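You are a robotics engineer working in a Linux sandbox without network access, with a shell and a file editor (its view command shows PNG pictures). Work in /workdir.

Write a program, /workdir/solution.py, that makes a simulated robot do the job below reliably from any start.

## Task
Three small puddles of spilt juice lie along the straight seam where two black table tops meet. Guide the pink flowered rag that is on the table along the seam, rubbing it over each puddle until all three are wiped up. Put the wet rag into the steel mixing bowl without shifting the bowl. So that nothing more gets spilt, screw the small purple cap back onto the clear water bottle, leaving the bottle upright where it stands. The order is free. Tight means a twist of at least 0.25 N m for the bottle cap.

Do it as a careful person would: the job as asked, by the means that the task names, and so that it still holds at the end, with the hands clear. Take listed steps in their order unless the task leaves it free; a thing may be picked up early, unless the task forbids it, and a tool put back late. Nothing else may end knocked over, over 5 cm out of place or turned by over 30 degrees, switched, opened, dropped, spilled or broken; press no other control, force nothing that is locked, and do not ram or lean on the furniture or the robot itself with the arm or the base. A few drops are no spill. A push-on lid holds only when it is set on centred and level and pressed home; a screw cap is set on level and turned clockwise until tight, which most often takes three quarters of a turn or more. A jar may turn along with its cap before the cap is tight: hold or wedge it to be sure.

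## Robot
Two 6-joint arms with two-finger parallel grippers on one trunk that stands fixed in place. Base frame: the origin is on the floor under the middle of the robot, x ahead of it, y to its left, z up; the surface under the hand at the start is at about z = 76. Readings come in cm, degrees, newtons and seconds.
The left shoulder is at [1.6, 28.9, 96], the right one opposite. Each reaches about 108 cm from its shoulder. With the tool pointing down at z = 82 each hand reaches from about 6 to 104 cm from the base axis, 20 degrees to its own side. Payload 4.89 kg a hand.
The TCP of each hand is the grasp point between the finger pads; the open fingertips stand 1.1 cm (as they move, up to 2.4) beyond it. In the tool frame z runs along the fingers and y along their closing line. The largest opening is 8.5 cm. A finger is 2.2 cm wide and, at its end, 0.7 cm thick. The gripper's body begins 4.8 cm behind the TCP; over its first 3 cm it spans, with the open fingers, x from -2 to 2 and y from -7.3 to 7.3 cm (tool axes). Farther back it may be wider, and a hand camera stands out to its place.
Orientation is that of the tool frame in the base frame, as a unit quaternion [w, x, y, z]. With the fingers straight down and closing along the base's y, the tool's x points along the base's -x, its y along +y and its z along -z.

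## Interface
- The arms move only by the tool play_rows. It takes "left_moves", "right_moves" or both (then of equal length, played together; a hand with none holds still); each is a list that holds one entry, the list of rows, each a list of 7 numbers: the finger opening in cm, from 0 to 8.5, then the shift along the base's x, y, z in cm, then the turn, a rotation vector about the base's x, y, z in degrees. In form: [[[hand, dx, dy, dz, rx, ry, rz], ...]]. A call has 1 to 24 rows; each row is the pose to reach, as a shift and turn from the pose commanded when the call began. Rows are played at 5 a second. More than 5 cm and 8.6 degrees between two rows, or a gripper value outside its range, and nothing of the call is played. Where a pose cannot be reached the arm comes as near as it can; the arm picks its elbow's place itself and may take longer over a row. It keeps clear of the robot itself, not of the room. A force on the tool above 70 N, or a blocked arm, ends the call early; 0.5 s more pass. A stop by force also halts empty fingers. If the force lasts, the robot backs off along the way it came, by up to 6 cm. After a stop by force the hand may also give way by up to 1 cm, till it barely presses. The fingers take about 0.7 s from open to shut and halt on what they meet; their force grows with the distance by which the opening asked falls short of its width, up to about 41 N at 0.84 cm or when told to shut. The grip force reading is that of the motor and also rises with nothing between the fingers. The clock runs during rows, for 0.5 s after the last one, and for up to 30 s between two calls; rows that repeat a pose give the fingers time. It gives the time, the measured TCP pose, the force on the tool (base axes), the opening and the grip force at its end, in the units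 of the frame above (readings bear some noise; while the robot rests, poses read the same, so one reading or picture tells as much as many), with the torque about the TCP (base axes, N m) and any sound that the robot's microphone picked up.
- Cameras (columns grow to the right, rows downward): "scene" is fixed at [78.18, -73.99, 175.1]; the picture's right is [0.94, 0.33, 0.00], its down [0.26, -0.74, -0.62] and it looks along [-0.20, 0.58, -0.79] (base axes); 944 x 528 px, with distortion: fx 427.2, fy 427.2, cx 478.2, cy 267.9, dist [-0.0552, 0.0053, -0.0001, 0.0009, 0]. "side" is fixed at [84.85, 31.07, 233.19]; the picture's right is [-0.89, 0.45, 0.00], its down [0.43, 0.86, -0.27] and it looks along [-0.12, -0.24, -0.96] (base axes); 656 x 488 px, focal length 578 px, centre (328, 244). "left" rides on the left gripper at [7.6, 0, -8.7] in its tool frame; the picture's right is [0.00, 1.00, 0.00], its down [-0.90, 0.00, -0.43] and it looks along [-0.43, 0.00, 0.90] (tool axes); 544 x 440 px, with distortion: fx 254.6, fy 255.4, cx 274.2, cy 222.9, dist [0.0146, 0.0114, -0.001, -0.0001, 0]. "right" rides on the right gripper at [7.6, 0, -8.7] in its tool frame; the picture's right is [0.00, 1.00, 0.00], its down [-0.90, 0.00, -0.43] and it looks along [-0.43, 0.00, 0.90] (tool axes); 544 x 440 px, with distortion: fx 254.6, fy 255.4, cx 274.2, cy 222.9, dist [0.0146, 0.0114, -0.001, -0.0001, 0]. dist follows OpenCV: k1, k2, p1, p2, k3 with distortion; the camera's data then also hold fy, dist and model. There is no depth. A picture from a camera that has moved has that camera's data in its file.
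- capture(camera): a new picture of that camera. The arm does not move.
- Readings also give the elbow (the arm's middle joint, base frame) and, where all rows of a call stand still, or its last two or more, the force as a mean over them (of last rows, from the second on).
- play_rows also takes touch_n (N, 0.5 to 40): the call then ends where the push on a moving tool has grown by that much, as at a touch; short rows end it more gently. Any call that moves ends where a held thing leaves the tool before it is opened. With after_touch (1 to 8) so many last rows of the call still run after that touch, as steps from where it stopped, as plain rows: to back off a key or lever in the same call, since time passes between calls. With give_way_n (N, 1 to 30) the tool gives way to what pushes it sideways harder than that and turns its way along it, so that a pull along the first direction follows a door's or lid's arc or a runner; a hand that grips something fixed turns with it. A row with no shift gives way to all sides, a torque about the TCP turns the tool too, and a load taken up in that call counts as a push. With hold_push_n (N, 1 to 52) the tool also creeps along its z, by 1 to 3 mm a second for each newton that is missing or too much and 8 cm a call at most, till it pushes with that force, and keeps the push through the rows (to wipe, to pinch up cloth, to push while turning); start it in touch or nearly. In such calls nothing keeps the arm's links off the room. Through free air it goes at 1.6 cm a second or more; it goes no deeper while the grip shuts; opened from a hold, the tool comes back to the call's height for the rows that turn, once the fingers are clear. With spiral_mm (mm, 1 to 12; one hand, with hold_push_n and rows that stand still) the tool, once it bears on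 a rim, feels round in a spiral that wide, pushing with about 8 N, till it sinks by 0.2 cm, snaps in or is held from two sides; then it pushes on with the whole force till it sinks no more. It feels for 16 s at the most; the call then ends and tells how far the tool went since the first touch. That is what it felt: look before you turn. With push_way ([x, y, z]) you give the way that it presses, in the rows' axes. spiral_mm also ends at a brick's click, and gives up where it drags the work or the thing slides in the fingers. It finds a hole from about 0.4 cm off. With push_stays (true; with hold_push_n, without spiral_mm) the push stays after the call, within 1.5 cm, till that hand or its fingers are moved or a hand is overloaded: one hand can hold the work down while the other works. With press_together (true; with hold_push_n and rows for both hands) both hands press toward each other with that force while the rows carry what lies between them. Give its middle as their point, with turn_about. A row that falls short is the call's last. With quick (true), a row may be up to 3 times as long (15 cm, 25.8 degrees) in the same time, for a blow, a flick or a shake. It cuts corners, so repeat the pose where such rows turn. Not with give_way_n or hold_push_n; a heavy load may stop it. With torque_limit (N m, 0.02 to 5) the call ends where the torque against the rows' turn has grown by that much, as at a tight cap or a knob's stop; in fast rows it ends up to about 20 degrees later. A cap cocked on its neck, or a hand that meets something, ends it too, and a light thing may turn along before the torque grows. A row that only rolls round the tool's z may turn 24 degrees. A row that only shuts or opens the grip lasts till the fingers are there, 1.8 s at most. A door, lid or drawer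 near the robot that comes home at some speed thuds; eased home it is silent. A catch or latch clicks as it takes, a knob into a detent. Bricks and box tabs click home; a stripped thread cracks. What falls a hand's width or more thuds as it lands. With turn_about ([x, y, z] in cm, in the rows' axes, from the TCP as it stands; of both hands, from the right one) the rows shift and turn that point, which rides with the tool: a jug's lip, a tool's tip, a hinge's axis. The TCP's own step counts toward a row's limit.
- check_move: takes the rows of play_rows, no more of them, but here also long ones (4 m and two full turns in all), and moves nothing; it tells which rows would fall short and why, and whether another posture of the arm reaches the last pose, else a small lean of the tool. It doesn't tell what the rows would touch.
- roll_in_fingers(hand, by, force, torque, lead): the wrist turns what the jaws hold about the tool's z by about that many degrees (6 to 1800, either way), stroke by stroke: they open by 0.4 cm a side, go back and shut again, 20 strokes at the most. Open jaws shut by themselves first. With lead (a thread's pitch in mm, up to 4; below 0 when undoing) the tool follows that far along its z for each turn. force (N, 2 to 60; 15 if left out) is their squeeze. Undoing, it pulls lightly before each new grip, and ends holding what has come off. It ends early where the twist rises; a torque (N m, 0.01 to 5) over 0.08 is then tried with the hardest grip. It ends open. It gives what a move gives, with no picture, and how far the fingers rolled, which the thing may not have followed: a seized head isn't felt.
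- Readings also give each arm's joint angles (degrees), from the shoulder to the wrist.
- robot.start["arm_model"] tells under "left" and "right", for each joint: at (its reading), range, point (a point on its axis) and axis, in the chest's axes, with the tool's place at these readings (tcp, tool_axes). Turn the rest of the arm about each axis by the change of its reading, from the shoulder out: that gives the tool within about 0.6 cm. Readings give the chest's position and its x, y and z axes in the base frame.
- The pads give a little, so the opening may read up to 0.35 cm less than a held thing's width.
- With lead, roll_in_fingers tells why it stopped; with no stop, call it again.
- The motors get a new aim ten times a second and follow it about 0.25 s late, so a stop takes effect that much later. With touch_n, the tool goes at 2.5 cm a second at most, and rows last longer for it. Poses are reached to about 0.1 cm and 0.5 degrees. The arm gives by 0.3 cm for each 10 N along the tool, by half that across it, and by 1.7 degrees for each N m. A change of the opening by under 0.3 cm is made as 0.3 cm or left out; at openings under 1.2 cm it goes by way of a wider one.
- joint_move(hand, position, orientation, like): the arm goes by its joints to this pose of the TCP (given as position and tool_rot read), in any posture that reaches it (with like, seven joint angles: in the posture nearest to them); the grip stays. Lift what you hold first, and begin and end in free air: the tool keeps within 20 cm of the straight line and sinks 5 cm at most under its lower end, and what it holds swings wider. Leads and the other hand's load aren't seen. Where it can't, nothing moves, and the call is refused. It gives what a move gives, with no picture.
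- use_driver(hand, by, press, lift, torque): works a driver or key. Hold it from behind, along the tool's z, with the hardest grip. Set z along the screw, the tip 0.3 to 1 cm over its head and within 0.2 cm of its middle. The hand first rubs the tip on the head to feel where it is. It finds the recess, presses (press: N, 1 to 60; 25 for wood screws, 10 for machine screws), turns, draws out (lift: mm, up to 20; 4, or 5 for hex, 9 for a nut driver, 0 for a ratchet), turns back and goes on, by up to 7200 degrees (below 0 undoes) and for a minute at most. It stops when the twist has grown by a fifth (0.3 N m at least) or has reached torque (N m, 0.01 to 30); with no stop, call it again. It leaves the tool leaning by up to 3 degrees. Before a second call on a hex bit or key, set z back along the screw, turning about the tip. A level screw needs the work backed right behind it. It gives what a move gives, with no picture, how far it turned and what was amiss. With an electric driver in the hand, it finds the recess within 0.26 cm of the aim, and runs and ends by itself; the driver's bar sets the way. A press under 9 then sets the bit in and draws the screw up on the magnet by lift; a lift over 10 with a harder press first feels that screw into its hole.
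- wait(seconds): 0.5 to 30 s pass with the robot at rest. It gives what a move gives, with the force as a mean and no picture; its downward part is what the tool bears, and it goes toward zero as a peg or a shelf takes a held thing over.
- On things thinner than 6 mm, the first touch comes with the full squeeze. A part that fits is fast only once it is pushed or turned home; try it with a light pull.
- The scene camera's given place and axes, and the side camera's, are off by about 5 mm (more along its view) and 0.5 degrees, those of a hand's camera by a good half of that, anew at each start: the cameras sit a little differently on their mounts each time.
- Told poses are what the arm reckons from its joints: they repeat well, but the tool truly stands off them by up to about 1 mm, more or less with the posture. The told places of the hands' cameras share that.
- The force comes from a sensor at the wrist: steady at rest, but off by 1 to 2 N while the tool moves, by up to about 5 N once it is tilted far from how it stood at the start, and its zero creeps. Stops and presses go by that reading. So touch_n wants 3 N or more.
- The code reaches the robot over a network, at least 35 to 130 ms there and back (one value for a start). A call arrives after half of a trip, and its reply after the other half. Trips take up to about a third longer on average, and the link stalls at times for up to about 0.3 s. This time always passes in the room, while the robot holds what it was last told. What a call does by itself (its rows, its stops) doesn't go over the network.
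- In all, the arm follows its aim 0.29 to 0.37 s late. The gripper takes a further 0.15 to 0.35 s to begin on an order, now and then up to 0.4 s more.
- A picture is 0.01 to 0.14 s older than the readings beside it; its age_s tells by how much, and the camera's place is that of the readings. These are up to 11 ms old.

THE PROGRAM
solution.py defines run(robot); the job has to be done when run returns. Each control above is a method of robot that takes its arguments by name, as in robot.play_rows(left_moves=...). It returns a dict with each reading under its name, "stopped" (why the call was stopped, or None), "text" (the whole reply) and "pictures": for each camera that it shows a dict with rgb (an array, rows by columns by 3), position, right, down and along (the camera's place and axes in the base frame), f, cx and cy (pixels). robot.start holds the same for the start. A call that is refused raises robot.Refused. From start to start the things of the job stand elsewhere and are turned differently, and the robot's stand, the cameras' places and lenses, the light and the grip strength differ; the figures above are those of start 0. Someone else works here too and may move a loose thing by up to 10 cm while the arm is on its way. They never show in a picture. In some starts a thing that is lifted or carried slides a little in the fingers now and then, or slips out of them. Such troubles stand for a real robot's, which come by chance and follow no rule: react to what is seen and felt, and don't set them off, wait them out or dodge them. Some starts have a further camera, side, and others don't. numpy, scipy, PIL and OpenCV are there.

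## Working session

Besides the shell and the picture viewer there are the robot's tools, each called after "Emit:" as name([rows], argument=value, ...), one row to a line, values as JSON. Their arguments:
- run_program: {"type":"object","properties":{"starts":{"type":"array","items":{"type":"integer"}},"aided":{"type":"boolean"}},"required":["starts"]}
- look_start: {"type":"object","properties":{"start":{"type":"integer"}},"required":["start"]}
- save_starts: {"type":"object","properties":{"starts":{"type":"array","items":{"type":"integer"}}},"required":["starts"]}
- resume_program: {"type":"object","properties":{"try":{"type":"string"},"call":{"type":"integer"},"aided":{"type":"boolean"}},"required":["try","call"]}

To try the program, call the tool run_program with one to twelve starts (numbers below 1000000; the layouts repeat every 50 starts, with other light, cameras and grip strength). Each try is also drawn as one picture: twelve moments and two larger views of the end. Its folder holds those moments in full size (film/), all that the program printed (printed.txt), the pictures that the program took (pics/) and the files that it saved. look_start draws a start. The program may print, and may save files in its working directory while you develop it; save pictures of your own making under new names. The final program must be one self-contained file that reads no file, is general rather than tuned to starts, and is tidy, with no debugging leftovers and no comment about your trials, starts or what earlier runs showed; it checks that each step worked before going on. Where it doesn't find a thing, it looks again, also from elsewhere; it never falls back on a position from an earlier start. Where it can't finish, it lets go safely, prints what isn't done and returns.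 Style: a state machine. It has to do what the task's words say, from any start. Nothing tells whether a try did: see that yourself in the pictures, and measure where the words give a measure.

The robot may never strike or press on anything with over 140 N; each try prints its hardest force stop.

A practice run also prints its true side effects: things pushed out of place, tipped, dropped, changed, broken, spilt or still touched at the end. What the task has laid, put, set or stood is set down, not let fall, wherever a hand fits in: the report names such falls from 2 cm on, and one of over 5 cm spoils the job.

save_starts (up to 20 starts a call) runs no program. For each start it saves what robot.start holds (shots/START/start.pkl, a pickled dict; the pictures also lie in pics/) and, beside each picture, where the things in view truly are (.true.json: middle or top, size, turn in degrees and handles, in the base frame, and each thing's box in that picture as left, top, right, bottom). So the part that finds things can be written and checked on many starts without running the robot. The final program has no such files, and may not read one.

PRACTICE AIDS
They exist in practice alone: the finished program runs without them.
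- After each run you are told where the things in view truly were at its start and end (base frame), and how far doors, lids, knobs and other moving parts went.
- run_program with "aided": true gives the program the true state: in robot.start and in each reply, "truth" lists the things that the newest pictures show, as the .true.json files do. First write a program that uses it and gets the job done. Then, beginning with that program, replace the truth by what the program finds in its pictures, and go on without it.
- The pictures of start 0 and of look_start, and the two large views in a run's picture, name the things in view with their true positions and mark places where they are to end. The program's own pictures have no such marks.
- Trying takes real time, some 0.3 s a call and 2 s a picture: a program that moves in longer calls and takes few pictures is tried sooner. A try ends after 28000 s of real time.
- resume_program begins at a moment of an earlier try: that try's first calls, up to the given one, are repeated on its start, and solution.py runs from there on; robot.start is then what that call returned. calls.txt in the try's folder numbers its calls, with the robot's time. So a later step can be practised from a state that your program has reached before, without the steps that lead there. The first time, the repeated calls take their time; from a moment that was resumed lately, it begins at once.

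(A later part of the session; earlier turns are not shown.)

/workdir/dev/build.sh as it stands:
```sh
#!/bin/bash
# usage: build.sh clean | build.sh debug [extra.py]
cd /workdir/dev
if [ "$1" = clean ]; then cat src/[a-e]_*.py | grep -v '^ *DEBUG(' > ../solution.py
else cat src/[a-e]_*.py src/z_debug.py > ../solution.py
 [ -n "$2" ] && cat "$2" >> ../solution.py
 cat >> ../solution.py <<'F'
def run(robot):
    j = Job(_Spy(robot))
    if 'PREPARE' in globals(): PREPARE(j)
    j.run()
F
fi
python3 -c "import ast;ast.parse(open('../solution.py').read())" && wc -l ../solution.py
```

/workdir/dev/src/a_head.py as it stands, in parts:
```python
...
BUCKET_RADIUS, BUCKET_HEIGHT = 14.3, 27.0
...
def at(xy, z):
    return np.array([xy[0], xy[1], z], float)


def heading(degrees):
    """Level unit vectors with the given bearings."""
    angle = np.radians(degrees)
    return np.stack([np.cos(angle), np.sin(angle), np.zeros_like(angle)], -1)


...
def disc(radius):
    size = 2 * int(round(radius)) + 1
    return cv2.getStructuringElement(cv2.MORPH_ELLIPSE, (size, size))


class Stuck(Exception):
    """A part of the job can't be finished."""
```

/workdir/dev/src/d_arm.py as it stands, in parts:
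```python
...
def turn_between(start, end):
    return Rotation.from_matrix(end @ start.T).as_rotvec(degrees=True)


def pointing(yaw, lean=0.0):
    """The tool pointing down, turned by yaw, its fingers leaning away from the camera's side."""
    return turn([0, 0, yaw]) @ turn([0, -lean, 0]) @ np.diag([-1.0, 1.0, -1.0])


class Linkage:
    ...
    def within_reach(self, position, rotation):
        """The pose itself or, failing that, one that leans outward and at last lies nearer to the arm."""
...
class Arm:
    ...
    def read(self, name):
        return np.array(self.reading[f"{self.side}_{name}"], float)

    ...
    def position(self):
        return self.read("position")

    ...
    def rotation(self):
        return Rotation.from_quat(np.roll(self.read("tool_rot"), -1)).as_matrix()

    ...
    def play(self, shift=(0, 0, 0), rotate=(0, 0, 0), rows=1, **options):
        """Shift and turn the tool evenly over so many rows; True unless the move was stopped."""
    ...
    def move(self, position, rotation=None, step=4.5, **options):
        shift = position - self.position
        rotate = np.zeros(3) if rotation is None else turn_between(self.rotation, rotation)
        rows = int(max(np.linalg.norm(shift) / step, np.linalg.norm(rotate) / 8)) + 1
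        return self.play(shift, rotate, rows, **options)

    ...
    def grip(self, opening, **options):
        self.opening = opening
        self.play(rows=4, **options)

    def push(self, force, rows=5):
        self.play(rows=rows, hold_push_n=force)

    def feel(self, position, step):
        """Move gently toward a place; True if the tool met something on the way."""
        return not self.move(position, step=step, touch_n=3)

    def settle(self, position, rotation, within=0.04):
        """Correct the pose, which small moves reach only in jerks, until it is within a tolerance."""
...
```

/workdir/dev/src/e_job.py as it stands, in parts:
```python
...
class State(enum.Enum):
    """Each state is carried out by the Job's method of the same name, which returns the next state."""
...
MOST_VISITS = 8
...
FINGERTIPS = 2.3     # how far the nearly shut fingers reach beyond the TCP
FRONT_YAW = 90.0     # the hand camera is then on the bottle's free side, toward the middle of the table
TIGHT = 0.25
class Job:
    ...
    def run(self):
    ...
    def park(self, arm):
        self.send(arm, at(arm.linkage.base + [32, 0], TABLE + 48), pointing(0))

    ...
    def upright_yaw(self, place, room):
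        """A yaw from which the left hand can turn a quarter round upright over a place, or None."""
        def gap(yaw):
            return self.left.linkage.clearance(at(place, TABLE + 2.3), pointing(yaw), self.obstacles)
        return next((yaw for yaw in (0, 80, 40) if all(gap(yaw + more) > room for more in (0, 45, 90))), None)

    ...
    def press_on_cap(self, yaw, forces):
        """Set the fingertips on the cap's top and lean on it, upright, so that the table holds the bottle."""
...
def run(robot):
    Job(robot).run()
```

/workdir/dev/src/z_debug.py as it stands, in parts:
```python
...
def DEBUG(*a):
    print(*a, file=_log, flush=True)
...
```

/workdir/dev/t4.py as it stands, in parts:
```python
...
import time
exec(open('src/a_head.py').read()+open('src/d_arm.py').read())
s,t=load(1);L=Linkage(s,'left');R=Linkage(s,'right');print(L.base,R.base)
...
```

```bash
cd /workdir; cat dev/src/e_job.py
```

```text
# ---------------------------------------------------------------- the job

class State(enum.Enum):
    """Each state is carried out by the Job's method of the same name, which returns the next state."""
    SURVEY = enum.auto()
    TAKE_RAG = enum.auto()
    WIPE = enum.auto()
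    CHECK_SEAM = enum.auto()
    STOW_RAG = enum.auto()
    FIND_BOTTLE = enum.auto()
    FIND_CAP = enum.auto()
    SHIFT_CAP = enum.auto()
    TAKE_CAP = enum.auto()
    AIM_CAP = enum.auto()
    SEAT_CAP = enum.auto()
    START_THREAD = enum.auto()
    RUN_DOWN = enum.auto()
    TIGHTEN = enum.auto()
    DONE = enum.auto()


RAG_STATES = (State.TAKE_RAG, State.WIPE, State.CHECK_SEAM, State.STOW_RAG)
MOST_VISITS = 8
GIVE = 0.06          # how far the arm's aim lies beyond the tool for each N that it pushes
FINGERTIPS = 2.3     # how far the nearly shut fingers reach beyond the TCP
FRONT_YAW = 90.0     # the hand camera is then on the bottle's free side, toward the middle of the table
TIGHT = 0.25


class Job:
    def __init__(self, robot):
        self.robot = robot
        reading = dict(robot.start)
        self.left, self.right = Arm(robot, "left", reading), Arm(robot, "right", reading)
        self.fixed = [name for name in robot.start["pictures"] if name not in ("left", "right")]
        self.puddles = self.rag = self.bowl = self.bucket = self.cap = self.bottle = None
        self.todo = {"wipe": "the puddles are not wiped up", "stow": "the rag is not in the bowl",
                     "screw": "the cap is not screwed tight onto the bottle"}

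    def run(self):
        state, visits = State.SURVEY, collections.Counter()
        while state is not State.DONE:
            visits[state] += 1
            try:
                if visits[state] > MOST_VISITS:
                    raise Stuck("it failed again and again")
                state = getattr(self, state.name.lower())()
            except (Stuck, self.robot.Refused) as trouble:
                print(f"Giving up at {state.name}: {trouble}")
                self.let_go()
                state = State.FIND_BOTTLE if state in RAG_STATES else State.DONE
        print("Not done: " + "; ".join(self.todo.values()) if self.todo else "The job is done.")

    # ------------------------------------------------------------ shared steps

    def look(self, *cameras):
        return [View(self.robot.capture(camera=name)["pictures"][name]) for name in cameras]

    @property
    def obstacles(self):
        shapes = ((self.bucket, BUCKET_RADIUS, BUCKET_HEIGHT + 0.5), (self.bucket, 9.0, BUCKET_HEIGHT + 3),
                  (self.bowl, BOWL_RADIUS + 0.3, BOWL_HEIGHT), (self.bottle, BOTTLE_RADIUS, BOTTLE_HEIGHT))
        return [(place, radius, TABLE + height) for place, radius, height in shapes if place is not None]

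    def send(self, arm, position, rotation, step=4.5):
        return arm.travel(position, rotation, self.obstacles, step)

    def park(self, arm):
        self.send(arm, at(arm.linkage.base + [32, 0], TABLE + 48), pointing(0))

    def other(self, arm):
        return self.right if arm is self.left else self.left

    def search(self, finder, what, views, arms):
        """Find a thing in the views or else from one lookout after another."""
        found = finder(views)
        for arm, (ahead, inward), yaw in itertools.product(arms, ((45, 25), (68, 25), (68, 0), (45, 0)), (0, 90)):
            if found is not None:
                break
            self.park(self.other(arm))
            base = arm.linkage.base
            self.send(arm, at(base + [ahead, -inward * np.sign(base[1])], TABLE + 40), pointing(yaw))
            found = finder(self.look(arm.side, *self.fixed))
        if found is None:
            raise Stuck(f"{what} can't be found")
        return found

    def best_grip(self, arm, place, leans, yaws, room):
        """The least leaning hand pose that has so much room over a place on the table, or None."""
        for lean in leans:
            options = [(arm.linkage.clearance(at(place, TABLE + 1) - 1.6 * tool[:, 2], tool, self.obstacles), tool)
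                       for yaw in yaws for tool in ([pointing(yaw, lean), pointing(yaw, -lean)] if lean else
                                                    [pointing(yaw)])]
            gap, tool = max(options, key=lambda option: min(option[0], room + 3))
            if gap > room:
                return tool
        return None

    def let_go(self):
        for arm in (self.left, self.right):
            try:
                self.park(arm)
            except (Stuck, self.robot.Refused) as trouble:
                print(f"The {arm.side} hand can't be cleared: {trouble}")

    # ------------------------------------------------------------ states: looking round

    def survey(self):
        views = [View(picture) for picture in self.robot.start["pictures"].values()]
        self.bucket = find_bucket(views)
        self.park(self.left)
        views += self.look("left")
        self.bucket = find_bucket(views)
        self.bowl = self.search(find_bowl, "the bowl", views, [self.right, self.left])
        self.puddles, self.rag = find_puddles(views), find_rag(views)
        return State.TAKE_RAG

    # ------------------------------------------------------------ states: the rag

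    def holds_rag(self):
        return self.right.opening == 0 and self.right.width > 0.12

    def seam(self):
        """The ends of a stroke over all the puddles, the far one first, and the way across it to the left."""
        way = unit(self.puddles[-1] - self.puddles[0])
        return np.array([self.puddles[-1] + 7 * way, self.puddles[0] - 6 * way]), np.array([-way[1], way[0]])

    def take_rag(self):
        arm = self.right
        arm.opening = 6.0
        if self.puddles is None:
            self.puddles = self.search(find_puddles, "the puddles", self.look("right", *self.fixed), [arm])
        if self.rag is None:
            self.rag = self.search(find_rag, "the rag", self.look("right", *self.fixed), [arm, self.left])
        self.park(self.left)
        self.send(arm, at(self.rag - [4, 0], TABLE + 26), pointing(0))
        seen = list(rag_patches(*self.look("right")))
        self.rag = None
        if not seen:
            return State.TAKE_RAG
        middle, _, points, inset = max(seen, key=lambda patch: patch[1])
        inner = points[inset >= min(3.0, inset.max()), :2]
        for place in inner[np.argsort(np.linalg.norm(inner - middle, axis=1))][::25]:
            tool = self.best_grip(arm, place, (0, 10, 20), (0, 45, 90, 135), 2.0)
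            if tool is not None:
                break
        else:
            raise Stuck("the rag lies where the hand can't get at it")
        self.send(arm, at(place, TABLE + 9), tool)
        if is_pink(self.look("right")[0].sample(grid(around(place, 3), 0.3, TABLE + 1.5))).mean() < 0.5:
            return State.TAKE_RAG
        arm.move(at(place, TABLE + 6), tool)
        arm.move(at(place, TABLE), step=1.0, touch_n=4)
        arm.push(6, rows=4)
        arm.opening = 0
        arm.push(6, rows=8)
        arm.move(*arm.linkage.within_reach(at(place, TABLE + 22), tool), step=3.0)
        if not self.holds_rag():
            return State.TAKE_RAG
        return State.WIPE if "wipe" in self.todo else State.STOW_RAG

    def wipe(self):
        arm, tool = self.right, pointing(90)
        ends, across = self.seam()
        self.send(arm, at(ends[0], TABLE + 27), tool)
        bowl = find_bowl(self.look("right", "scene"))
        self.bowl = self.bowl if bowl is None else bowl
        lanes = [lane for lane in np.arange(-3, 3.1, 0.5)
                 if min(arm.linkage.clearance(at(place + lane * across, TABLE + 2.5), tool, self.obstacles)
                        for place in np.linspace(*ends, 8)) > 1.5]
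        if not lanes:
            raise Stuck("there is no room for the hand along the seam")
        for stroke, wish in enumerate((0, 0, -1.5, 1.5, 0, 0)):
            if not self.holds_rag():
                arm.rise(20)
                return State.TAKE_RAG
            lane = min(lanes, key=lambda free: abs(free - wish))
            start, end = (ends[::-1] if stroke % 2 else ends) + lane * across
            if stroke == 0:
                arm.move(at(start, TABLE + 5.5), tool, step=3.5)
                arm.move(at(start, TABLE), step=1.0, touch_n=4)
            for place in (start, end):
                if np.linalg.norm(place - arm.position[:2]) > 0.7:
                    arm.move(at(place, arm.position[2]), step=1.5, hold_push_n=8)
        arm.rise(20, step=3.5)
        return State.CHECK_SEAM

    def check_seam(self):
        ends, across = self.seam()
        self.send(self.right, at(ends.mean(0) + 14 * across, TABLE + 34), pointing(90))
        left = juice_left(self.look("right")[0], ends)
        if left is not None and left < 0.5:
            del self.todo["wipe"]
        if not self.holds_rag():
            return State.TAKE_RAG
        return State.WIPE if "wipe" in self.todo else State.STOW_RAG

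    def stow_rag(self):
        arm, tool = self.right, pointing(90)
        for height in (33, 26):
            self.send(arm, at(self.bowl, TABLE + height), tool, step=3.5)
            bowl = self.search(find_bowl, "the bowl", self.look("right", "scene"), [arm])
            moved, self.bowl = np.linalg.norm(bowl - self.bowl), bowl
            if moved > 1.5:
                return State.STOW_RAG
        if self.holds_rag():
            arm.move(at(self.bowl, TABLE + 7), tool, step=2.0, touch_n=4)
            arm.grip(5.0)
            arm.move(at(self.bowl, TABLE + 30), step=3.0)
        arm.grip(8.5)
        pieces = [points[:, :2] for _, _, points, _ in rag_patches(*self.look("right"))]
        if pieces and np.linalg.norm(np.vstack(pieces) - self.bowl, axis=1).max() < BOWL_RADIUS + 7:
            del self.todo["stow"]
            return State.FIND_BOTTLE
        return State.TAKE_RAG

    # ------------------------------------------------------------ states: the cap

    def find_bottle(self):
        arm = self.left
        arm.opening = 8.5
        self.park(self.right)
        guess = self.search(find_bottle, "the bottle", self.look("left", *self.fixed), [arm])
        self.send(arm, at(guess - 14 * heading(FRONT_YAW)[:2], TABLE + 36), pointing(FRONT_YAW))
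        self.bottle = find_bottle(self.look("left"))
        return State.FIND_BOTTLE if self.bottle is None else State.FIND_CAP

    def upright_yaw(self, place, room):
        """A yaw from which the left hand can turn a quarter round upright over a place, or None."""
        def gap(yaw):
            return self.left.linkage.clearance(at(place, TABLE + 2.3), pointing(yaw), self.obstacles)
        return next((yaw for yaw in (0, 80, 40) if all(gap(yaw + more) > room for more in (0, 45, 90))), None)

    def find_cap(self):
        self.views = self.look("left", "right", *self.fixed)
        self.cap = self.search(find_cap, "the cap", self.views, [self.left, self.right])
        return State.SHIFT_CAP if self.upright_yaw(self.cap, 3.5) is None else State.TAKE_CAP

    def grasp_cap(self, arm, tool):
        """Look at the cap from just above, feel for the table beside it and shut the fingers on it."""
        self.park(self.other(arm))
        arm.opening = 5.2
        self.send(arm, at(self.cap, TABLE + 1) - 7 * tool[:, 2], tool)
        seen = find_cap(self.look(arm.side))
        if seen is None or np.linalg.norm(seen - self.cap) > 2:
            return False
        self.cap = seen
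        aim = at(seen, TABLE + 0.5) - 1.6 * tool[:, 2]
        arm.move(aim + [0, 0, 2.3], tool)
        arm.move(aim + [0, 0, 0.7], step=0.5, touch_n=3)
        if not arm.feel(aim - [0, 0, 1.2], step=0.2) or arm.position[2] > aim[2] + 0.9:
            arm.rise(6)
            return False
        self.table = arm.position[2] - 2.0
        arm.rise(0.42)
        arm.grip(0)
        if not self.holds_cap(arm):
            arm.grip(5.2)
            arm.rise(6)
        return self.holds_cap(arm)

    @staticmethod
    def holds_cap(arm):
        return arm.opening == 0 and abs(arm.width - 2 * CAP_RADIUS) < 0.35

    def free_spots(self):
        """Bare places on the table, among the things known to be on it, the handiest first."""
        points = grid(WORK_AREA, 0.5, TABLE)
        known = [place for place in (self.bowl, self.bucket, self.bottle, self.cap) if place is not None]
        known += [] if self.puddles is None else list(self.puddles)
        corners = np.round((np.array(known) - points[0, 0, :2]) / 0.5).astype(np.int32)
        among = cv2.dilate(cv2.fillConvexPoly(np.zeros(points.shape[:2], np.uint8), cv2.convexHull(corners), 1), disc(8))
        votes = sum(cv2.erode(bare_table(view, points).astype(np.uint8), disc(9)) for view in self.views)
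        spots = points[::4, ::4][((votes >= 1) & (among > 0))[::4, ::4], :2]
        return spots[np.argsort(np.linalg.norm(spots - self.cap, axis=1))]

    def shift_cap(self):
        """Move the cap to where the left hand can take it upright."""
        for arm, leans in ((self.right, (0, 12, 22, 30)), (self.left, (15, 30))):
            tool = self.best_grip(arm, self.cap, leans, range(0, 166, 15), 2.5)
            if tool is not None:
                break
        else:
            raise Stuck("the cap lies where no hand can get at it")
        for spot in self.free_spots():
            yaw = self.upright_yaw(spot, 5.0)
            if yaw is not None:
                turns = [turn([0, 0, angle]) @ tool for angle in (0, 30, -30, 60, -60, 90, -90)]
                ends = [end for end in turns if end[1, 0] < 0.2 and arm.linkage.clearance(
                    at(spot, TABLE + 1) - 1.6 * end[:, 2], end, self.obstacles) > 3]
                if ends:
                    break
        else:
            raise Stuck("there is no free place to take the cap from")
        if not self.grasp_cap(arm, tool):
            return State.FIND_CAP
        start, goal = arm.position, at(spot - 1.6 * ends[0][:2, 2], arm.position[2])
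        swing = turn_between(tool, ends[0])
        for lift in (3.5, 8, 12, 17):
            if all(arm.linkage.clearance(start + part * (goal - start) + [0, 0, lift], turn(part * swing) @ tool,
                                         self.obstacles) > 2 for part in np.linspace(0.1, 0.9, 9)):
                break
        arm.rise(lift, step=2.0)
        arm.move(goal + [0, 0, lift], ends[0], step=3.0)
        if self.holds_cap(arm):
            arm.move(goal + [0, 0, 1.5], step=2.0)
            arm.feel(goal - [0, 0, 1.0], step=0.2)
        held = self.holds_cap(arm)
        arm.grip(5.2)
        arm.rise(6)
        self.cap = spot
        return State.TAKE_CAP if held else State.FIND_CAP

    def take_cap(self):
        """Grasp the cap twice, crosswise, which centres it in the hand."""
        arm, yaw = self.left, self.upright_yaw(self.cap, 3.0)
        if yaw is None or not self.grasp_cap(arm, pointing(yaw)):
            return State.FIND_CAP
        middle = arm.position + 1.7 * arm.rotation[:, 2]
        place = at(middle, arm.position[2])
        arm.grip(4.2)
        arm.move(place, pointing(yaw + 90))
        arm.settle(place, pointing(yaw + 90), within=0.08)
        arm.grip(0)
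        if not self.holds_cap(arm):
            arm.grip(5.2)
            arm.rise(6)
            return State.FIND_CAP
        offset = (middle - arm.position) @ arm.rotation[:, 0]
        self.mouth = np.array([offset, 0, arm.position[2] - self.table])
        self.as_taken = cap_in_hand(*self.look("left"), arm.position, arm.rotation)
        self.taken_at = arm.position, arm.rotation
        arm.rise(4, step=2.0)
        return State.AIM_CAP if self.holds_cap(arm) else State.FIND_CAP

    def aim_cap(self):
        """Find the bottle's axis from several yaws, which cancels the error in the hand camera's mounting."""
        arm = self.left
        height = self.table + BOTTLE_HEIGHT + self.mouth[2] + 1.0
        self.send(arm, at(self.bottle - 4 * heading(FRONT_YAW)[:2], height), pointing(FRONT_YAW), step=3.5)
        if not self.holds_cap(arm):
            return State.FIND_CAP
        view, = self.look("left")
        guess = fit_bottle(view, self.bottle)
        if guess is None:
            self.bottle = self.search(find_bottle, "the bottle", [view] + self.look(*self.fixed), [arm])
            return State.AIM_CAP
        equations, places = [], []
        for yaw in FRONT_YAW + np.array([-70, -25, 25, 70]):
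            arm.move(*arm.linkage.within_reach(at(guess, height), pointing(yaw)))
            view, = self.look("left")
            place = fit_bottle(view, guess)
            DEBUG("fit", yaw, place, cap_in_hand(view, arm.position, arm.rotation), self.as_taken)
            if place is not None:
                equations.append(np.c_[np.eye(2), pointing(yaw)[:2, :2]])
                places.append(place)
        if len(places) < 3:
            return State.AIM_CAP
        solution = np.linalg.lstsq(np.vstack(equations), np.concatenate(places), rcond=None)[0]
        DEBUG("bottle", solution, np.vstack(equations) @ solution - np.concatenate(places), self.mouth, self.table)
        self.bottle = solution[:2]
        return State.SEAT_CAP if self.holds_cap(arm) else State.FIND_CAP

    def seat_cap(self):
        """Lower the cap onto the neck. Where it lands on the rim, try the likeliest place not yet tried."""
        arm, tool = self.left, pointing(FRONT_YAW + 40)
        rim = self.table + BOTTLE_HEIGHT
        places = grid(around(self.bottle, 0.45), 0.01, rim)[..., :2]
        belief = np.exp(-np.linalg.norm(places - self.bottle, axis=-1) / 0.07)
        for _ in range(25):
            chances = cv2.filter2D(belief, -1, disc(5).astype(float))
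            target, _ = best_cell(chances, places)
            over = at(target, rim + 0.35) - tool @ self.mouth
            arm.move(over, tool)
            arm.settle(over, tool)
            arm.feel(arm.position - [0, 0, 1.5], step=0.1)
            mouth = arm.position + arm.rotation @ self.mouth
            DEBUG("peck", target - self.bottle, mouth - at(self.bottle, rim))
            if not self.holds_cap(arm):
                return State.FIND_CAP
            if mouth[2] < rim - 0.5:
                self.axis = mouth[:2]
                return State.START_THREAD
            belief *= 1 - 0.9 * np.exp(-(np.linalg.norm(places - mouth[:2], axis=-1) / 0.06) ** 4)
            arm.rise(0.35)
        arm.rise(0.6)
        return State.AIM_CAP

    def start_thread(self):
        arm = self.left
        arm.push(12, rows=8)
        self.seated = arm.position[2] + self.mouth[2]
        arm.play(rotate=(0, 0, -80), rows=16, hold_push_n=12, torque_limit=0.15)
        self.turned = 80
        arm.push(1.5, rows=6)
        arm.grip(3.8)
        self.top = arm.position[2] - self.mouth[2] + CAP_HEIGHT
        arm.move(*arm.linkage.within_reach(at(self.axis, self.top + FINGERTIPS + 0.5), arm.rotation))
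        return State.RUN_DOWN

    def press_on_cap(self, yaw, forces):
        """Set the fingertips on the cap's top and lean on it, upright, so that the table holds the bottle."""
        arm, tool = self.left, pointing(yaw)
        arm.grip(1.5)
        over = at(self.axis, self.top + FINGERTIPS + 0.4)
        arm.move(*arm.linkage.within_reach(over, tool))
        arm.settle(*arm.linkage.within_reach(over, tool), within=0.06)
        slack = arm.twist
        if not arm.feel(arm.position - [0, 0, 1.5], step=0.15):
            raise Stuck("the cap is not where it was set on")
        for force in forces:
            arm.push(force, rows=8)
            self.straighten(force)
        return slack

    def straighten(self, force):
        """Take out the lean and the sideways shift that a push bends into the arm."""
        arm = self.left
        lean = np.cross(arm.rotation[:, 2], [0, 0, -1])
        shift = at(self.axis - (arm.position + FINGERTIPS * arm.rotation[:, 2])[:2], 0)
        arm.play(shift, np.degrees(lean), rows=3, hold_push_n=force, turn_about=[0, 0, -FINGERTIPS])

    def stop_pressing(self):
        arm = self.left
        self.top = arm.position[2] - FINGERTIPS
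        arm.push(2, rows=8)
        arm.rise(0.6, step=0.3)

    def run_down(self):
        arm = self.left
        slack = self.press_on_cap(FRONT_YAW + 70, [20])
        snug = False
        for _ in range(4):
            before = arm.rotation
            snug = not arm.play(rotate=(0, 0, -35), rows=7, hold_push_n=20, torque_limit=0.1)
            self.turned -= turn_between(before, arm.rotation)[2]
            snug = snug or arm.twist - slack > 0.1
            if snug:
                break
        DEBUG("run down", self.turned, arm.twist - slack)
        self.stop_pressing()
        return State.TIGHTEN if snug else State.RUN_DOWN

    def tighten(self):
        arm, force = self.left, 47
        slack = self.press_on_cap(FRONT_YAW + 20, [15, 32, force])
        twists = []
        for _ in range(8):
            arm.play(rotate=(0, 0, -5), rows=3, hold_push_n=force)
            twists.append(arm.twist - slack)
            if twists[-1] > TIGHT + 0.07:
                break
        DEBUG("twists", np.round(twists, 3))
        self.stop_pressing()
        if max(twists) < TIGHT + 0.03:
            return State.TIGHTEN
        del self.todo["screw"]
        arm.move(arm.position - 10 * heading(FRONT_YAW) + [0, 0, 1])
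        self.park(arm)
        return State.DONE


def run(robot):
    Job(robot).run()
```

```bash
cd /workdir; cat dev/x_t.py; cat dev/src/z_debug.py; cat dev/x_caponly.py; cat dev/common.py; cat dev/t1.py; nproc; free -g
```

```text
_MODEL={'left': {'at': [3.54, -6.24, 0.0, 94.65, 88.46, 89.98, 3.62], 'range': [[-170.0, 170.0], [-95.0, 112.0], [0.0, 0.0], [2.0, 164.0], [-66.0, 273.0], [-170.0, 170.0], [-175.0, 175.0]], 'point': [[6.0, 42.0, 0.0], [5.15, 28.23, 0.0], [5.15, 28.23, 0.0], [1.35, 41.59, 42.25], [40.46, 39.17, 43.34], [39.67, 26.49, 43.33], [49.66, 25.87, 33.34]], 'axis': [[0.0, 0.0, -1.0], [0.0617, 0.9981, 0.0], [0.0, 0.0, 0.0], [0.0617, 0.9981, 0.0], [-0.0617, -0.9981, 0.0], [0.9981, -0.0617, 0.0009], [-0.0009, 0.0004, 1.0]], 'slides': [False, False, False, False, False, False, False], 'tcp': [49.67, 25.87, 19.14], 'tool_axes': [[-1.0, -0.0014, -0.0009], [-0.0014, 1.0, -0.0004], [0.0009, -0.0004, -1.0]]}, 'right': {'at': [1.74, -7.84, 0.0, 97.57, 89.76, 89.97, 1.78], 'range': [[-170.0, 170.0], [-95.0, 112.0], [0.0, 0.0], [2.0, 164.0], [-66.0, 273.0], [-170.0, 170.0], [-175.0, 175.0]], 'point': [[6.0, -42.0, 0.0], [5.58, -28.21, 0.0], [5.58, -28.21, 0.0], [0.18, -41.48, 42.1], [39.36, -40.29, 42.29], [38.98, -27.59, 42.29], [48.98, -27.28, 32.29]], 'axis': [[0.0, 0.0, 1.0], [-0.0304, 0.9995, 0.0], [0.0, 0.0, 0.0], [-0.0304, 0.9995, 0.0], [0.0304, -0.9995, 0.0], [-0.9995, -0.0304, -0.0005], [0.0005, 0.0006, -1.0]], 'slides': [False, False, False, False, False, False, False], 'tcp': [48.99, -27.27, 18.09], 'tool_axes': [[-1.0, 0.0007, -0.0005], [0.0007, 1.0, 0.0006], [0.0005, 0.0006, -1.0]]}}
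_init=_Spy.__init__
def _init2(s,r):
    _init(s,r); s.start={'arm_model':_MODEL,'pictures':{'scene':0},**r.start}
    if not s.start['pictures']: s.start['pictures']={'scene':0}
_Spy.__init__=_init2
def _run(self):
    arm=self.left; self.axis=np.array([92.18,45.95]); self.top=100.1
    for opening,forces in ((0,(20,34)),(0,(20,42)),(0,(20,36,50))):
        tool=pointing(130)
        arm.grip(opening)
        over=at(self.axis,self.top+FINGERTIPS+.45)
        arm.move(*arm.linkage.within_reach(over,tool));arm.settle(*arm.linkage.within_reach(over,tool),within=.06)
        arm.feel(arm.position-[0,0,1.5],step=.15)
        tot=0
        for f in forces:
            arm.push(f,rows=8)
            lean=np.degrees(np.cross(arm.rotation[:,2],[0,0,-1]));tot=tot+lean
            self.straighten(f)
        for i in range(5): arm.play(rotate=(0,0,-5),rows=3,hold_push_n=f)
        self.look('left')
        arm.play(rotate=-tot,rows=6,hold_push_n=3,turn_about=[0,0,-FINGERTIPS])
        for i in range(2): arm.move(*arm.linkage.within_reach(over,pointing(105)),step=.3)
        self.look('left')
Job.run=_run


# ======== development footer
np.set_printoptions(suppress=True, precision=3, linewidth=250)
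_log = open("log.txt", "w")
def DEBUG(*a):
    print(*a, file=_log, flush=True)
class _Spy:
    def __init__(s, r):
        s.r, s.start, s.Refused, s.n = r, r.start, r.Refused, 0
    def capture(s, camera):
        o = s.r.capture(camera=camera); s.n += 1
        DEBUG(f"[{s.n}] capture {camera}", *[(t['name'][:12], t['centre'], t.get('yaw'), t.get('tilt')) for t in o.get('truth', []) if t['name'][:3] in ('spa', 'ste', 'wat', 'bot')])
        return o
    def wait(s, **k):
        s.n += 1
        return s.r.wait(**k)
    def play_rows(s, **k):
        o = s.r.play_rows(**k); s.n += 1
        h = 'left' if 'left_moves' in k else 'right'; rows = k[h + '_moves'][0]
        R = Rotation.from_quat(np.roll(o[h + '_tool_rot'], -1)).as_matrix()
        DEBUG(f"[{s.n}] {o['time_s']:.1f} {h[0]} {len(rows)}x{np.round(rows[-1], 2).tolist()}", {a: b for a, b in k.items() if 'moves' not in a} or '', '->', o[h + '_position'],
              f"yaw {np.degrees(np.arctan2(-R[1, 0], -R[0, 0])):.1f} lean {np.round(np.degrees(R[:2, 2]), 1).tolist()} F", o[h + '_contact_force'], 'T', o[h + '_ft_torque'], 'w', o[h + '_width'], 'g', o[h + '_grip_force'],
              'STOP ' + o['stopped'][:110] if o['stopped'] else '', *[(a, b) for a, b in o.items() if 'sound' in a and b],
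              *[l for l in o['text'].split('\n') if 'short' in l or 'hear' in l or 'sound' in l])
        return o
def _wrap(name):
    f = getattr(Job, name)
    def g(self):
        DEBUG('=====', name)
        return f(self)
    setattr(Job, name, g)
for _s in State:
    if hasattr(Job, _s.name.lower()): _wrap(_s.name.lower())
def _skip(self):
    self.todo.pop('wipe'); self.todo.pop('stow')
    return State.FIND_BOTTLE
Job.take_rag = _skip
import pickle, json, glob, numpy as np, cv2, os
def load(n):
    s=pickle.load(open(f'/workdir/shots/{n}/start.pkl','rb'))
    t={}
    for f in glob.glob(f'/workdir/shots/{n}/pics/*.true.json'):
        for th in json.load(open(f))['things']:
            t[th['name']]=th
    return s,t
def pics(s):
    return s['pictures'] if 'pictures' in s else {k:s[k] for k in ('scene','side','left','right') if k in s}
def save(name,rgb): cv2.imwrite(name,cv2.cvtColor(np.ascontiguousarray(rgb),cv2.COLOR_RGB2BGR))
def sheet(ims,cols):
    h=max(i.shape[0] for i in ims);w=max(i.shape[1] for i in ims)
    rows=(len(ims)+cols-1)//cols
    S=np.zeros((rows*h,cols*w,3),np.uint8)
    for k,i in enumerate(ims):
        S[k//cols*h:k//cols*h+i.shape[0],k%cols*w:k%cols*w+i.shape[1]]=i
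    return S
def proj(p,X):
    X=np.atleast_2d(np.asarray(X,float))-p['position']
    z=X@p['along'];x=X@p['right']/z;y=X@p['down']/z
    d=p.get('dist')
    if d is not None:
        k1,k2,p1,p2,k3=d;r2=x*x+y*y;g=1+k1*r2+k2*r2**2+k3*r2**3
        x,y=x*g+2*p1*x*y+p2*(r2+2*x*x),y*g+p1*(r2+2*y*y)+2*p2*x*y
    return np.stack([p['f']*x+p['cx'],p.get('fy',p['f'])*y+p['cy']],1)
def ray(p,uv):
    uv=np.atleast_2d(np.asarray(uv,float))
    K=np.array([[p['f'],0,p['cx']],[0,p.get('fy',p['f']),p['cy']],[0,0,1]])
    d=np.array(p.get('dist',np.zeros(5)),float)
    n=cv2.undistortPoints(uv.reshape(-1,1,2),K,d).reshape(-1,2)
    r=n[:,:1]*np.array(p['right'])+n[:,1:]*np.array(p['down'])+np.array(p['along'])
    return r/np.linalg.norm(r,axis=1,keepdims=True)
def onz(p,uv,z):
    r=ray(p,uv);return p['position']+r*((z-p['position'][2])/r[:,2])[:,None]
def crop(p,X,half,sc):
    u,v=proj(p,X)[0]
    M=np.array([[sc,0,-sc*(u-half)],[0,sc,-sc*(v-half)]])
    return cv2.warpAffine(p['rgb'],M,(int(2*half*sc),int(2*half*sc)),flags=cv2.INTER_CUBIC)
def tri(obs):
    A=np.zeros((3,3));b=np.zeros(3)
    for o,r in obs:
        M=np.eye(3)-np.outer(r,r);A+=M;b+=M@o
    return np.linalg.solve(A,b)
def loadpic(path):
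    p=json.load(open(path[:-4]+'.json'))
    for k in('position','right','down','along'):p[k]=np.array(p[k],float)
    p['rgb']=cv2.cvtColor(cv2.imread(path),cv2.COLOR_BGR2RGB);p['name']=os.path.basename(path)[:-4];return p
def runpics(run,cam='*'):
    return [loadpic(f) for f in sorted(glob.glob(f'/workdir/runs/{run}/pics/*_{cam}.png'))]
def lab(p,sc=1):
    im=cv2.resize(p['rgb'],None,fx=sc,fy=sc,interpolation=cv2.INTER_AREA if sc<1 else cv2.INTER_CUBIC).copy()
    cv2.putText(im,p['name'],(5,15),0,0.5,(255,255,0));return im
def ortho(p,x0,x1,y0,y1,res,z=76.):
    xs=np.arange(x0,x1,res);ys=np.arange(y0,y1,res)
    G=np.stack(np.meshgrid(xs,ys[::-1]),-1).reshape(-1,2)
    uv=proj(p,np.c_[G,np.full(len(G),z)]).reshape(len(ys),len(xs),2).astype(np.float32)
    return cv2.remap(p['rgb'],uv[...,0],uv[...,1],cv2.INTER_CUBIC)
import sys,time,warnings
from common import *
exec(open('src/a_head.py').read()+open('src/b_vision.py').read())
use=sys.argv[1].split(',')
def e(a,b): return '  -- ' if a is None else f'{np.linalg.norm(a-b):5.1f}'
for n in range(50):
    s,t=load(n);t0=time.time()
    V=[View(pics(s)[c]) for c in use]
    off=np.array(t['water bottle']['centre'][:2])-[87.2,41.1]
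    pu=find_puddles(V)
    print(n,'pud',None if pu is None else np.round(pu-off,1).tolist(),'rag',e(find_rag(V),off+[91.3,-42.1]),'bowl',e(find_bowl(V),np.array(t['steel mixing bowl']['centre'][:2])),
      'buck',e(find_bucket(V),off+[55.6,50.3]),'cap',e(find_cap(V),off+[57,22]),'bot',e(find_bottle(V),off+[87.2,41.1]),round(time.time()-t0,1))
2
               total        used        free      shared  buff/cache   available
Mem:               3           0           3           0           0           3
Swap:              0           0           0
```

```bash
cd /workdir/dev; python3 - <<'E'
import re
p='src/e_job.py'; s=open(p).read()
a=s.index('    def press_on_cap'); b=s.index('def run(robot):')
s=s[:a]+'''    def press_on_cap(self, yaw, opening, forces):
        """Set the fingertips on the cap's top and press, upright, so that the table holds the bottle."""
        arm = self.left
        over = arm.linkage.within_reach(at(self.axis, self.top + FINGERTIPS + 0.4), pointing(yaw))
        if arm.opening != opening:
            arm.grip(opening)
        arm.move(*over)
        arm.settle(*over, within=0.06)
        slack, self.bent = arm.twist, np.zeros(3)
        if not arm.feel(arm.position - [0, 0, 1.5], step=0.15):
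            raise Stuck("the cap is not where it was set on")
        for force in forces:
            arm.push(force, rows=8)
            self.straighten(force)
        return slack

    def straighten(self, force):
        """Take out the lean and the sideways shift that a push bends into the arm."""
        arm = self.left
        lean = np.degrees(np.cross(arm.rotation[:, 2], [0, 0, -1]))
        shift = at(self.axis - (arm.position + FINGERTIPS * arm.rotation[:, 2])[:2], 0)
        arm.play(shift, lean, rows=3, hold_push_n=force, turn_about=[0, 0, -FINGERTIPS])
        self.bent += lean

    def stop_pressing(self):
        arm = self.left
        arm.play(rotate=-self.bent, rows=6, hold_push_n=3, turn_about=[0, 0, -FINGERTIPS])
        self.top = arm.position[2] - FINGERTIPS
        clear = arm.linkage.within_reach(at(self.axis, self.top + FINGERTIPS + 0.6), pointing(arm.yaw))
        for _ in range(4):
            if arm.position[2] < clear[0][2] - 0.2:
                arm.move(*clear, step=0.3)

    def run_down(self):
        arm = self.left
        slack = self.press_on_cap(FRONT_YAW + 70, 1.5, [20])
        snug = False
        for _ in range(4):
            before = arm.rotation
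            snug = not arm.play(rotate=(0, 0, -35), rows=7, hold_push_n=20, torque_limit=0.1)
            self.turned -= turn_between(before, arm.rotation)[2]
            snug = snug or arm.twist - slack > 0.1
            if snug:
                break
        DEBUG("run down", self.turned, arm.twist - slack)
        self.stop_pressing()
        return State.TIGHTEN if snug else State.RUN_DOWN

    def tighten(self):
        arm = self.left
        opening, forces = (0, (20, 36, 50)) if self.visits[State.TIGHTEN] % 2 else (1.5, (20, 41))
        slack = self.press_on_cap(FRONT_YAW + 30, opening, forces)
        twists = []
        while len(twists) < 7 and max(twists, default=0) < TIGHT + 0.06:
            arm.play(rotate=(0, 0, -5), rows=3, hold_push_n=forces[-1])
            twists.append(arm.twist - slack)
        DEBUG("twists", np.round(twists, 3))
        self.stop_pressing()
        if max(twists) < TIGHT + 0.03:
            return State.TIGHTEN
        del self.todo["screw"]
        arm.move(*arm.linkage.within_reach(arm.position - 10 * heading(FRONT_YAW) + [0, 0, 0.3], arm.rotation))
        self.park(arm)
        return State.DONE


'''+s[b:]
s=s.replace('''        state, visits = State.SURVEY, collections.Counter()
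        while state is not State.DONE:
            visits[state] += 1
            try:
                if visits[state] > MOST_VISITS:''','''        state = State.SURVEY
        while state is not State.DONE:
            self.visits[state] += 1
            try:
                if self.visits[state] > MOST_VISITS:''')
s=s.replace('''        self.todo = {"wipe"''','''        self.visits = collections.Counter()
        self.todo = {"wipe"''')
s=s.replace("((self.bucket, BUCKET_RADIUS, BUCKET_HEIGHT + 0.5)","((self.bucket, BUCKET_RADIUS + 1, BUCKET_HEIGHT + 0.5)")
s=s.replace("self.upright_yaw(self.cap, 3.5)","self.upright_yaw(self.cap, 2.5)").replace("self.upright_yaw(spot, 5.0)","self.upright_yaw(spot, 3.5)").replace("self.upright_yaw(self.cap, 3.0)","self.upright_yaw(self.cap, 2.0)")
s=s.replace("cv2.convexHull(corners), 1), disc(8))","cv2.convexHull(corners), 1), disc(14))")
open(p,'w').write(s)
p='src/d_arm.py'; s=open(p).read()
s=s.replace('''    @property
    def width(self):''','''    @property
    def yaw(self):
        return np.degrees(np.arctan2(-self.rotation[1, 0], -self.rotation[0, 0]))

    @property
    def width(self):''')
open(p,'w').write(s)
E
./build.sh debug
```

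```text
1050 ../solution.py
```

Emit:
run_program(starts=[0,3,6,16], aided=true)

```text
start 0: the program ran to its end; ended at 633 s after 299 calls; force stops 0; side effects: bottle was pushed out of place; bucket was pushed out of place; bottle/cap is still touched; picture: runs/014_start0/film.png
truly, at the start (base frame, cm): spare flowered rag middle [91.3, -47.1, 76.7], its own corners [[92.7, -32.9, 76.1], [85.5, -47.9, 76.2], [89.2, -60.9, 76.2], [94.5, -45.6, 78.5]], 41% lying open; steel mixing bowl middle [60.2, -11.1, 82.2], turned -50.0 degrees; water bottle middle [87.2, 36.1, 87.8], turned 38.0 degrees; bucket lid middle [55.6, 45.3, 103.8], turned 90.0 degrees
truly, at the end (base frame, cm): spare flowered rag middle [40.6, -39.4, 77.3], its own corners [[37.3, -41.8, 71.8], [34.8, -33.2, 72.9], [39.9, -44.3, 76.1], [49.6, -40.0, 76.2]], 19% lying open; steel mixing bowl middle [60.2, -11.1, 82.2], turned -50.0 degrees; water bottle middle [37.9, 42.0, 110.3], turned 167.0 degrees; bottle cap middle [38.0, 42.0, 121.6], turned 0.0 degrees; bucket lid middle [44.7, 57.9, 103.8], turned 49.0 degrees; red bucket middle [44.7, 57.9, 88.8], turned 49.0 degrees
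truly, parts that move: carton lid turns from 0 (shut) to 115 (open) degrees: -0 at the start, -0 to -0 on the way, -0 at the end
Giving up at WIPE: it failed again and again
Not done: the puddles are not wiped up; the rag is not in the bowl

start 3: the program ran to its end; ended at 544 s after 286 calls; force stops 0; side effects: none; picture: runs/014_start3/film.png
truly, at the start (base frame, cm): spare flowered rag middle [86.3, -47.1, 76.7], its own corners [[87.7, -32.9, 76.1], [80.5, -47.9, 76.2], [84.2, -60.9, 76.2], [89.5, -45.6, 78.5]], 41% lying open; steel mixing bowl middle [54.4, -11.8, 82.2], turned 122.0 degrees; water bottle middle [82.2, 36.1, 87.8], turned 38.0 degrees; bucket lid middle [50.6, 45.3, 103.8], turned 90.0 degrees; bottle cap middle [52.0, 17.0, 76.7], turned 90.0 degrees; red bucket middle [50.6, 45.3, 88.8], turned 90.0 degrees; birthday candle pack middle [71.7, 15.8, 76.9], turned 90.0 degrees
truly, at the end (base frame, cm): spare flowered rag middle [40.4, -29.0, 77.1], its own corners [[33.4, -27.4, 76.1], [29.7, -26.6, 75.6], [41.3, -32.0, 76.0], [44.8, -28.3, 76.1]], 22% lying open; steel mixing bowl middle [54.4, -11.8, 82.2], turned 122.0 degrees; water bottle middle [82.2, 36.1, 87.8], turned 38.0 degrees; bucket lid middle [50.6, 45.3, 103.8], turned 90.0 degrees; red bucket middle [50.6, 45.3, 88.8], turned 90.0 degrees
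truly, parts that move: carton lid turns from 0 (shut) to 115 (open) degrees: -0 at the start, -0 to -0 on the way, -0 at the end
Giving up at WIPE: it failed again and again
Giving up at FIND_CAP: it failed again and again
Not done: the puddles are not wiped up; the rag is not in the bowl; the cap is not screwed tight onto the bottle

start 6: the program ran to its end; ended at 586 s after 263 calls; force stops 0; side effects: spare pink rag on the floor; picture: runs/014_start6/film.png
truly, at the start (base frame, cm): spare flowered rag middle [96.3, -42.1, 76.7], its own corners [[97.7, -27.9, 76.1], [90.5, -42.9, 76.2], [94.2, -55.9, 76.2], [99.5, -40.6, 78.5]], 41% lying open; steel mixing bowl middle [66.6, 0.6, 82.2], turned -171.0 degrees; water bottle middle [92.2, 41.1, 87.8], turned 38.0 degrees; bucket lid middle [60.6, 50.3, 103.8], turned 90.0 degrees; bottle cap middle [62.0, 22.0, 76.7], turned 90.0 degrees
truly, at the end (base frame, cm): spare flowered rag middle [41.6, -44.2, 0.8], its own corners [[33.5, -34.7, 0.3], [53.9, -34.5, 0.1], [40.5, -43.6, 0.6], [32.1, -50.5, 1.9]], 43% lying open; steel mixing bowl middle [66.9, -1.2, 82.2], turned -161.0 degrees; water bottle middle [92.2, 41.0, 87.8], turned 29.0 degrees; bucket lid middle [60.6, 50.3, 103.8], turned 90.0 degrees; red bucket middle [60.6, 50.3, 88.8], turned 90.0 degrees
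truly, parts that move: carton lid turns from 0 (shut) to 115 (open) degrees: -0 at the start, -0 to -0 on the way, -0 at the end
Giving up at WIPE: it failed again and again
Not done: the puddles are not wiped up; the rag is not in the bowl

start 16: the program ran to its end; ended at 570 s after 258 calls; force stops 0; side effects: none; picture: runs/014_start16/film.png
truly, at the start (base frame, cm): spare flowered rag middle [91.3, -42.1, 76.7], its own corners [[92.7, -27.9, 76.1], [85.5, -42.9, 76.2], [89.2, -55.9, 76.2], [94.5, -40.6, 78.5]], 41% lying open; steel mixing bowl middle [59.7, -14.9, 82.2], turned -175.0 degrees; water bottle middle [87.2, 41.1, 87.8], turned 38.0 degrees; bucket lid middle [55.6, 50.3, 103.8], turned 90.0 degrees; bottle cap middle [57.0, 22.0, 76.7], turned 90.0 degrees; red bucket middle [55.6, 50.3, 88.8], turned 90.0 degrees
truly, at the end (base frame, cm): spare flowered rag middle [41.9, -35.0, 77.5], its own corners [[36.9, -39.2, 75.3], [37.3, -41.6, 78.6], [44.4, -40.0, 76.1], [50.4, -33.0, 77.0]], 20% lying open; steel mixing bowl middle [60.1, -14.7, 82.2], turned -169.0 degrees; water bottle middle [87.4, 41.1, 87.8], turned 34.0 degrees; bucket lid middle [55.6, 50.3, 103.8], turned 90.0 degrees; red bucket middle [55.6, 50.3, 88.8], turned 90.0 degrees
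truly, parts that move: carton lid turns from 0 (shut) to 115 (open) degrees: -0 at the start, -0 to -0 on the way, -0 at the end
Giving up at WIPE: it failed again and again
Not done: the puddles are not wiped up; the rag is not in the bowl
```

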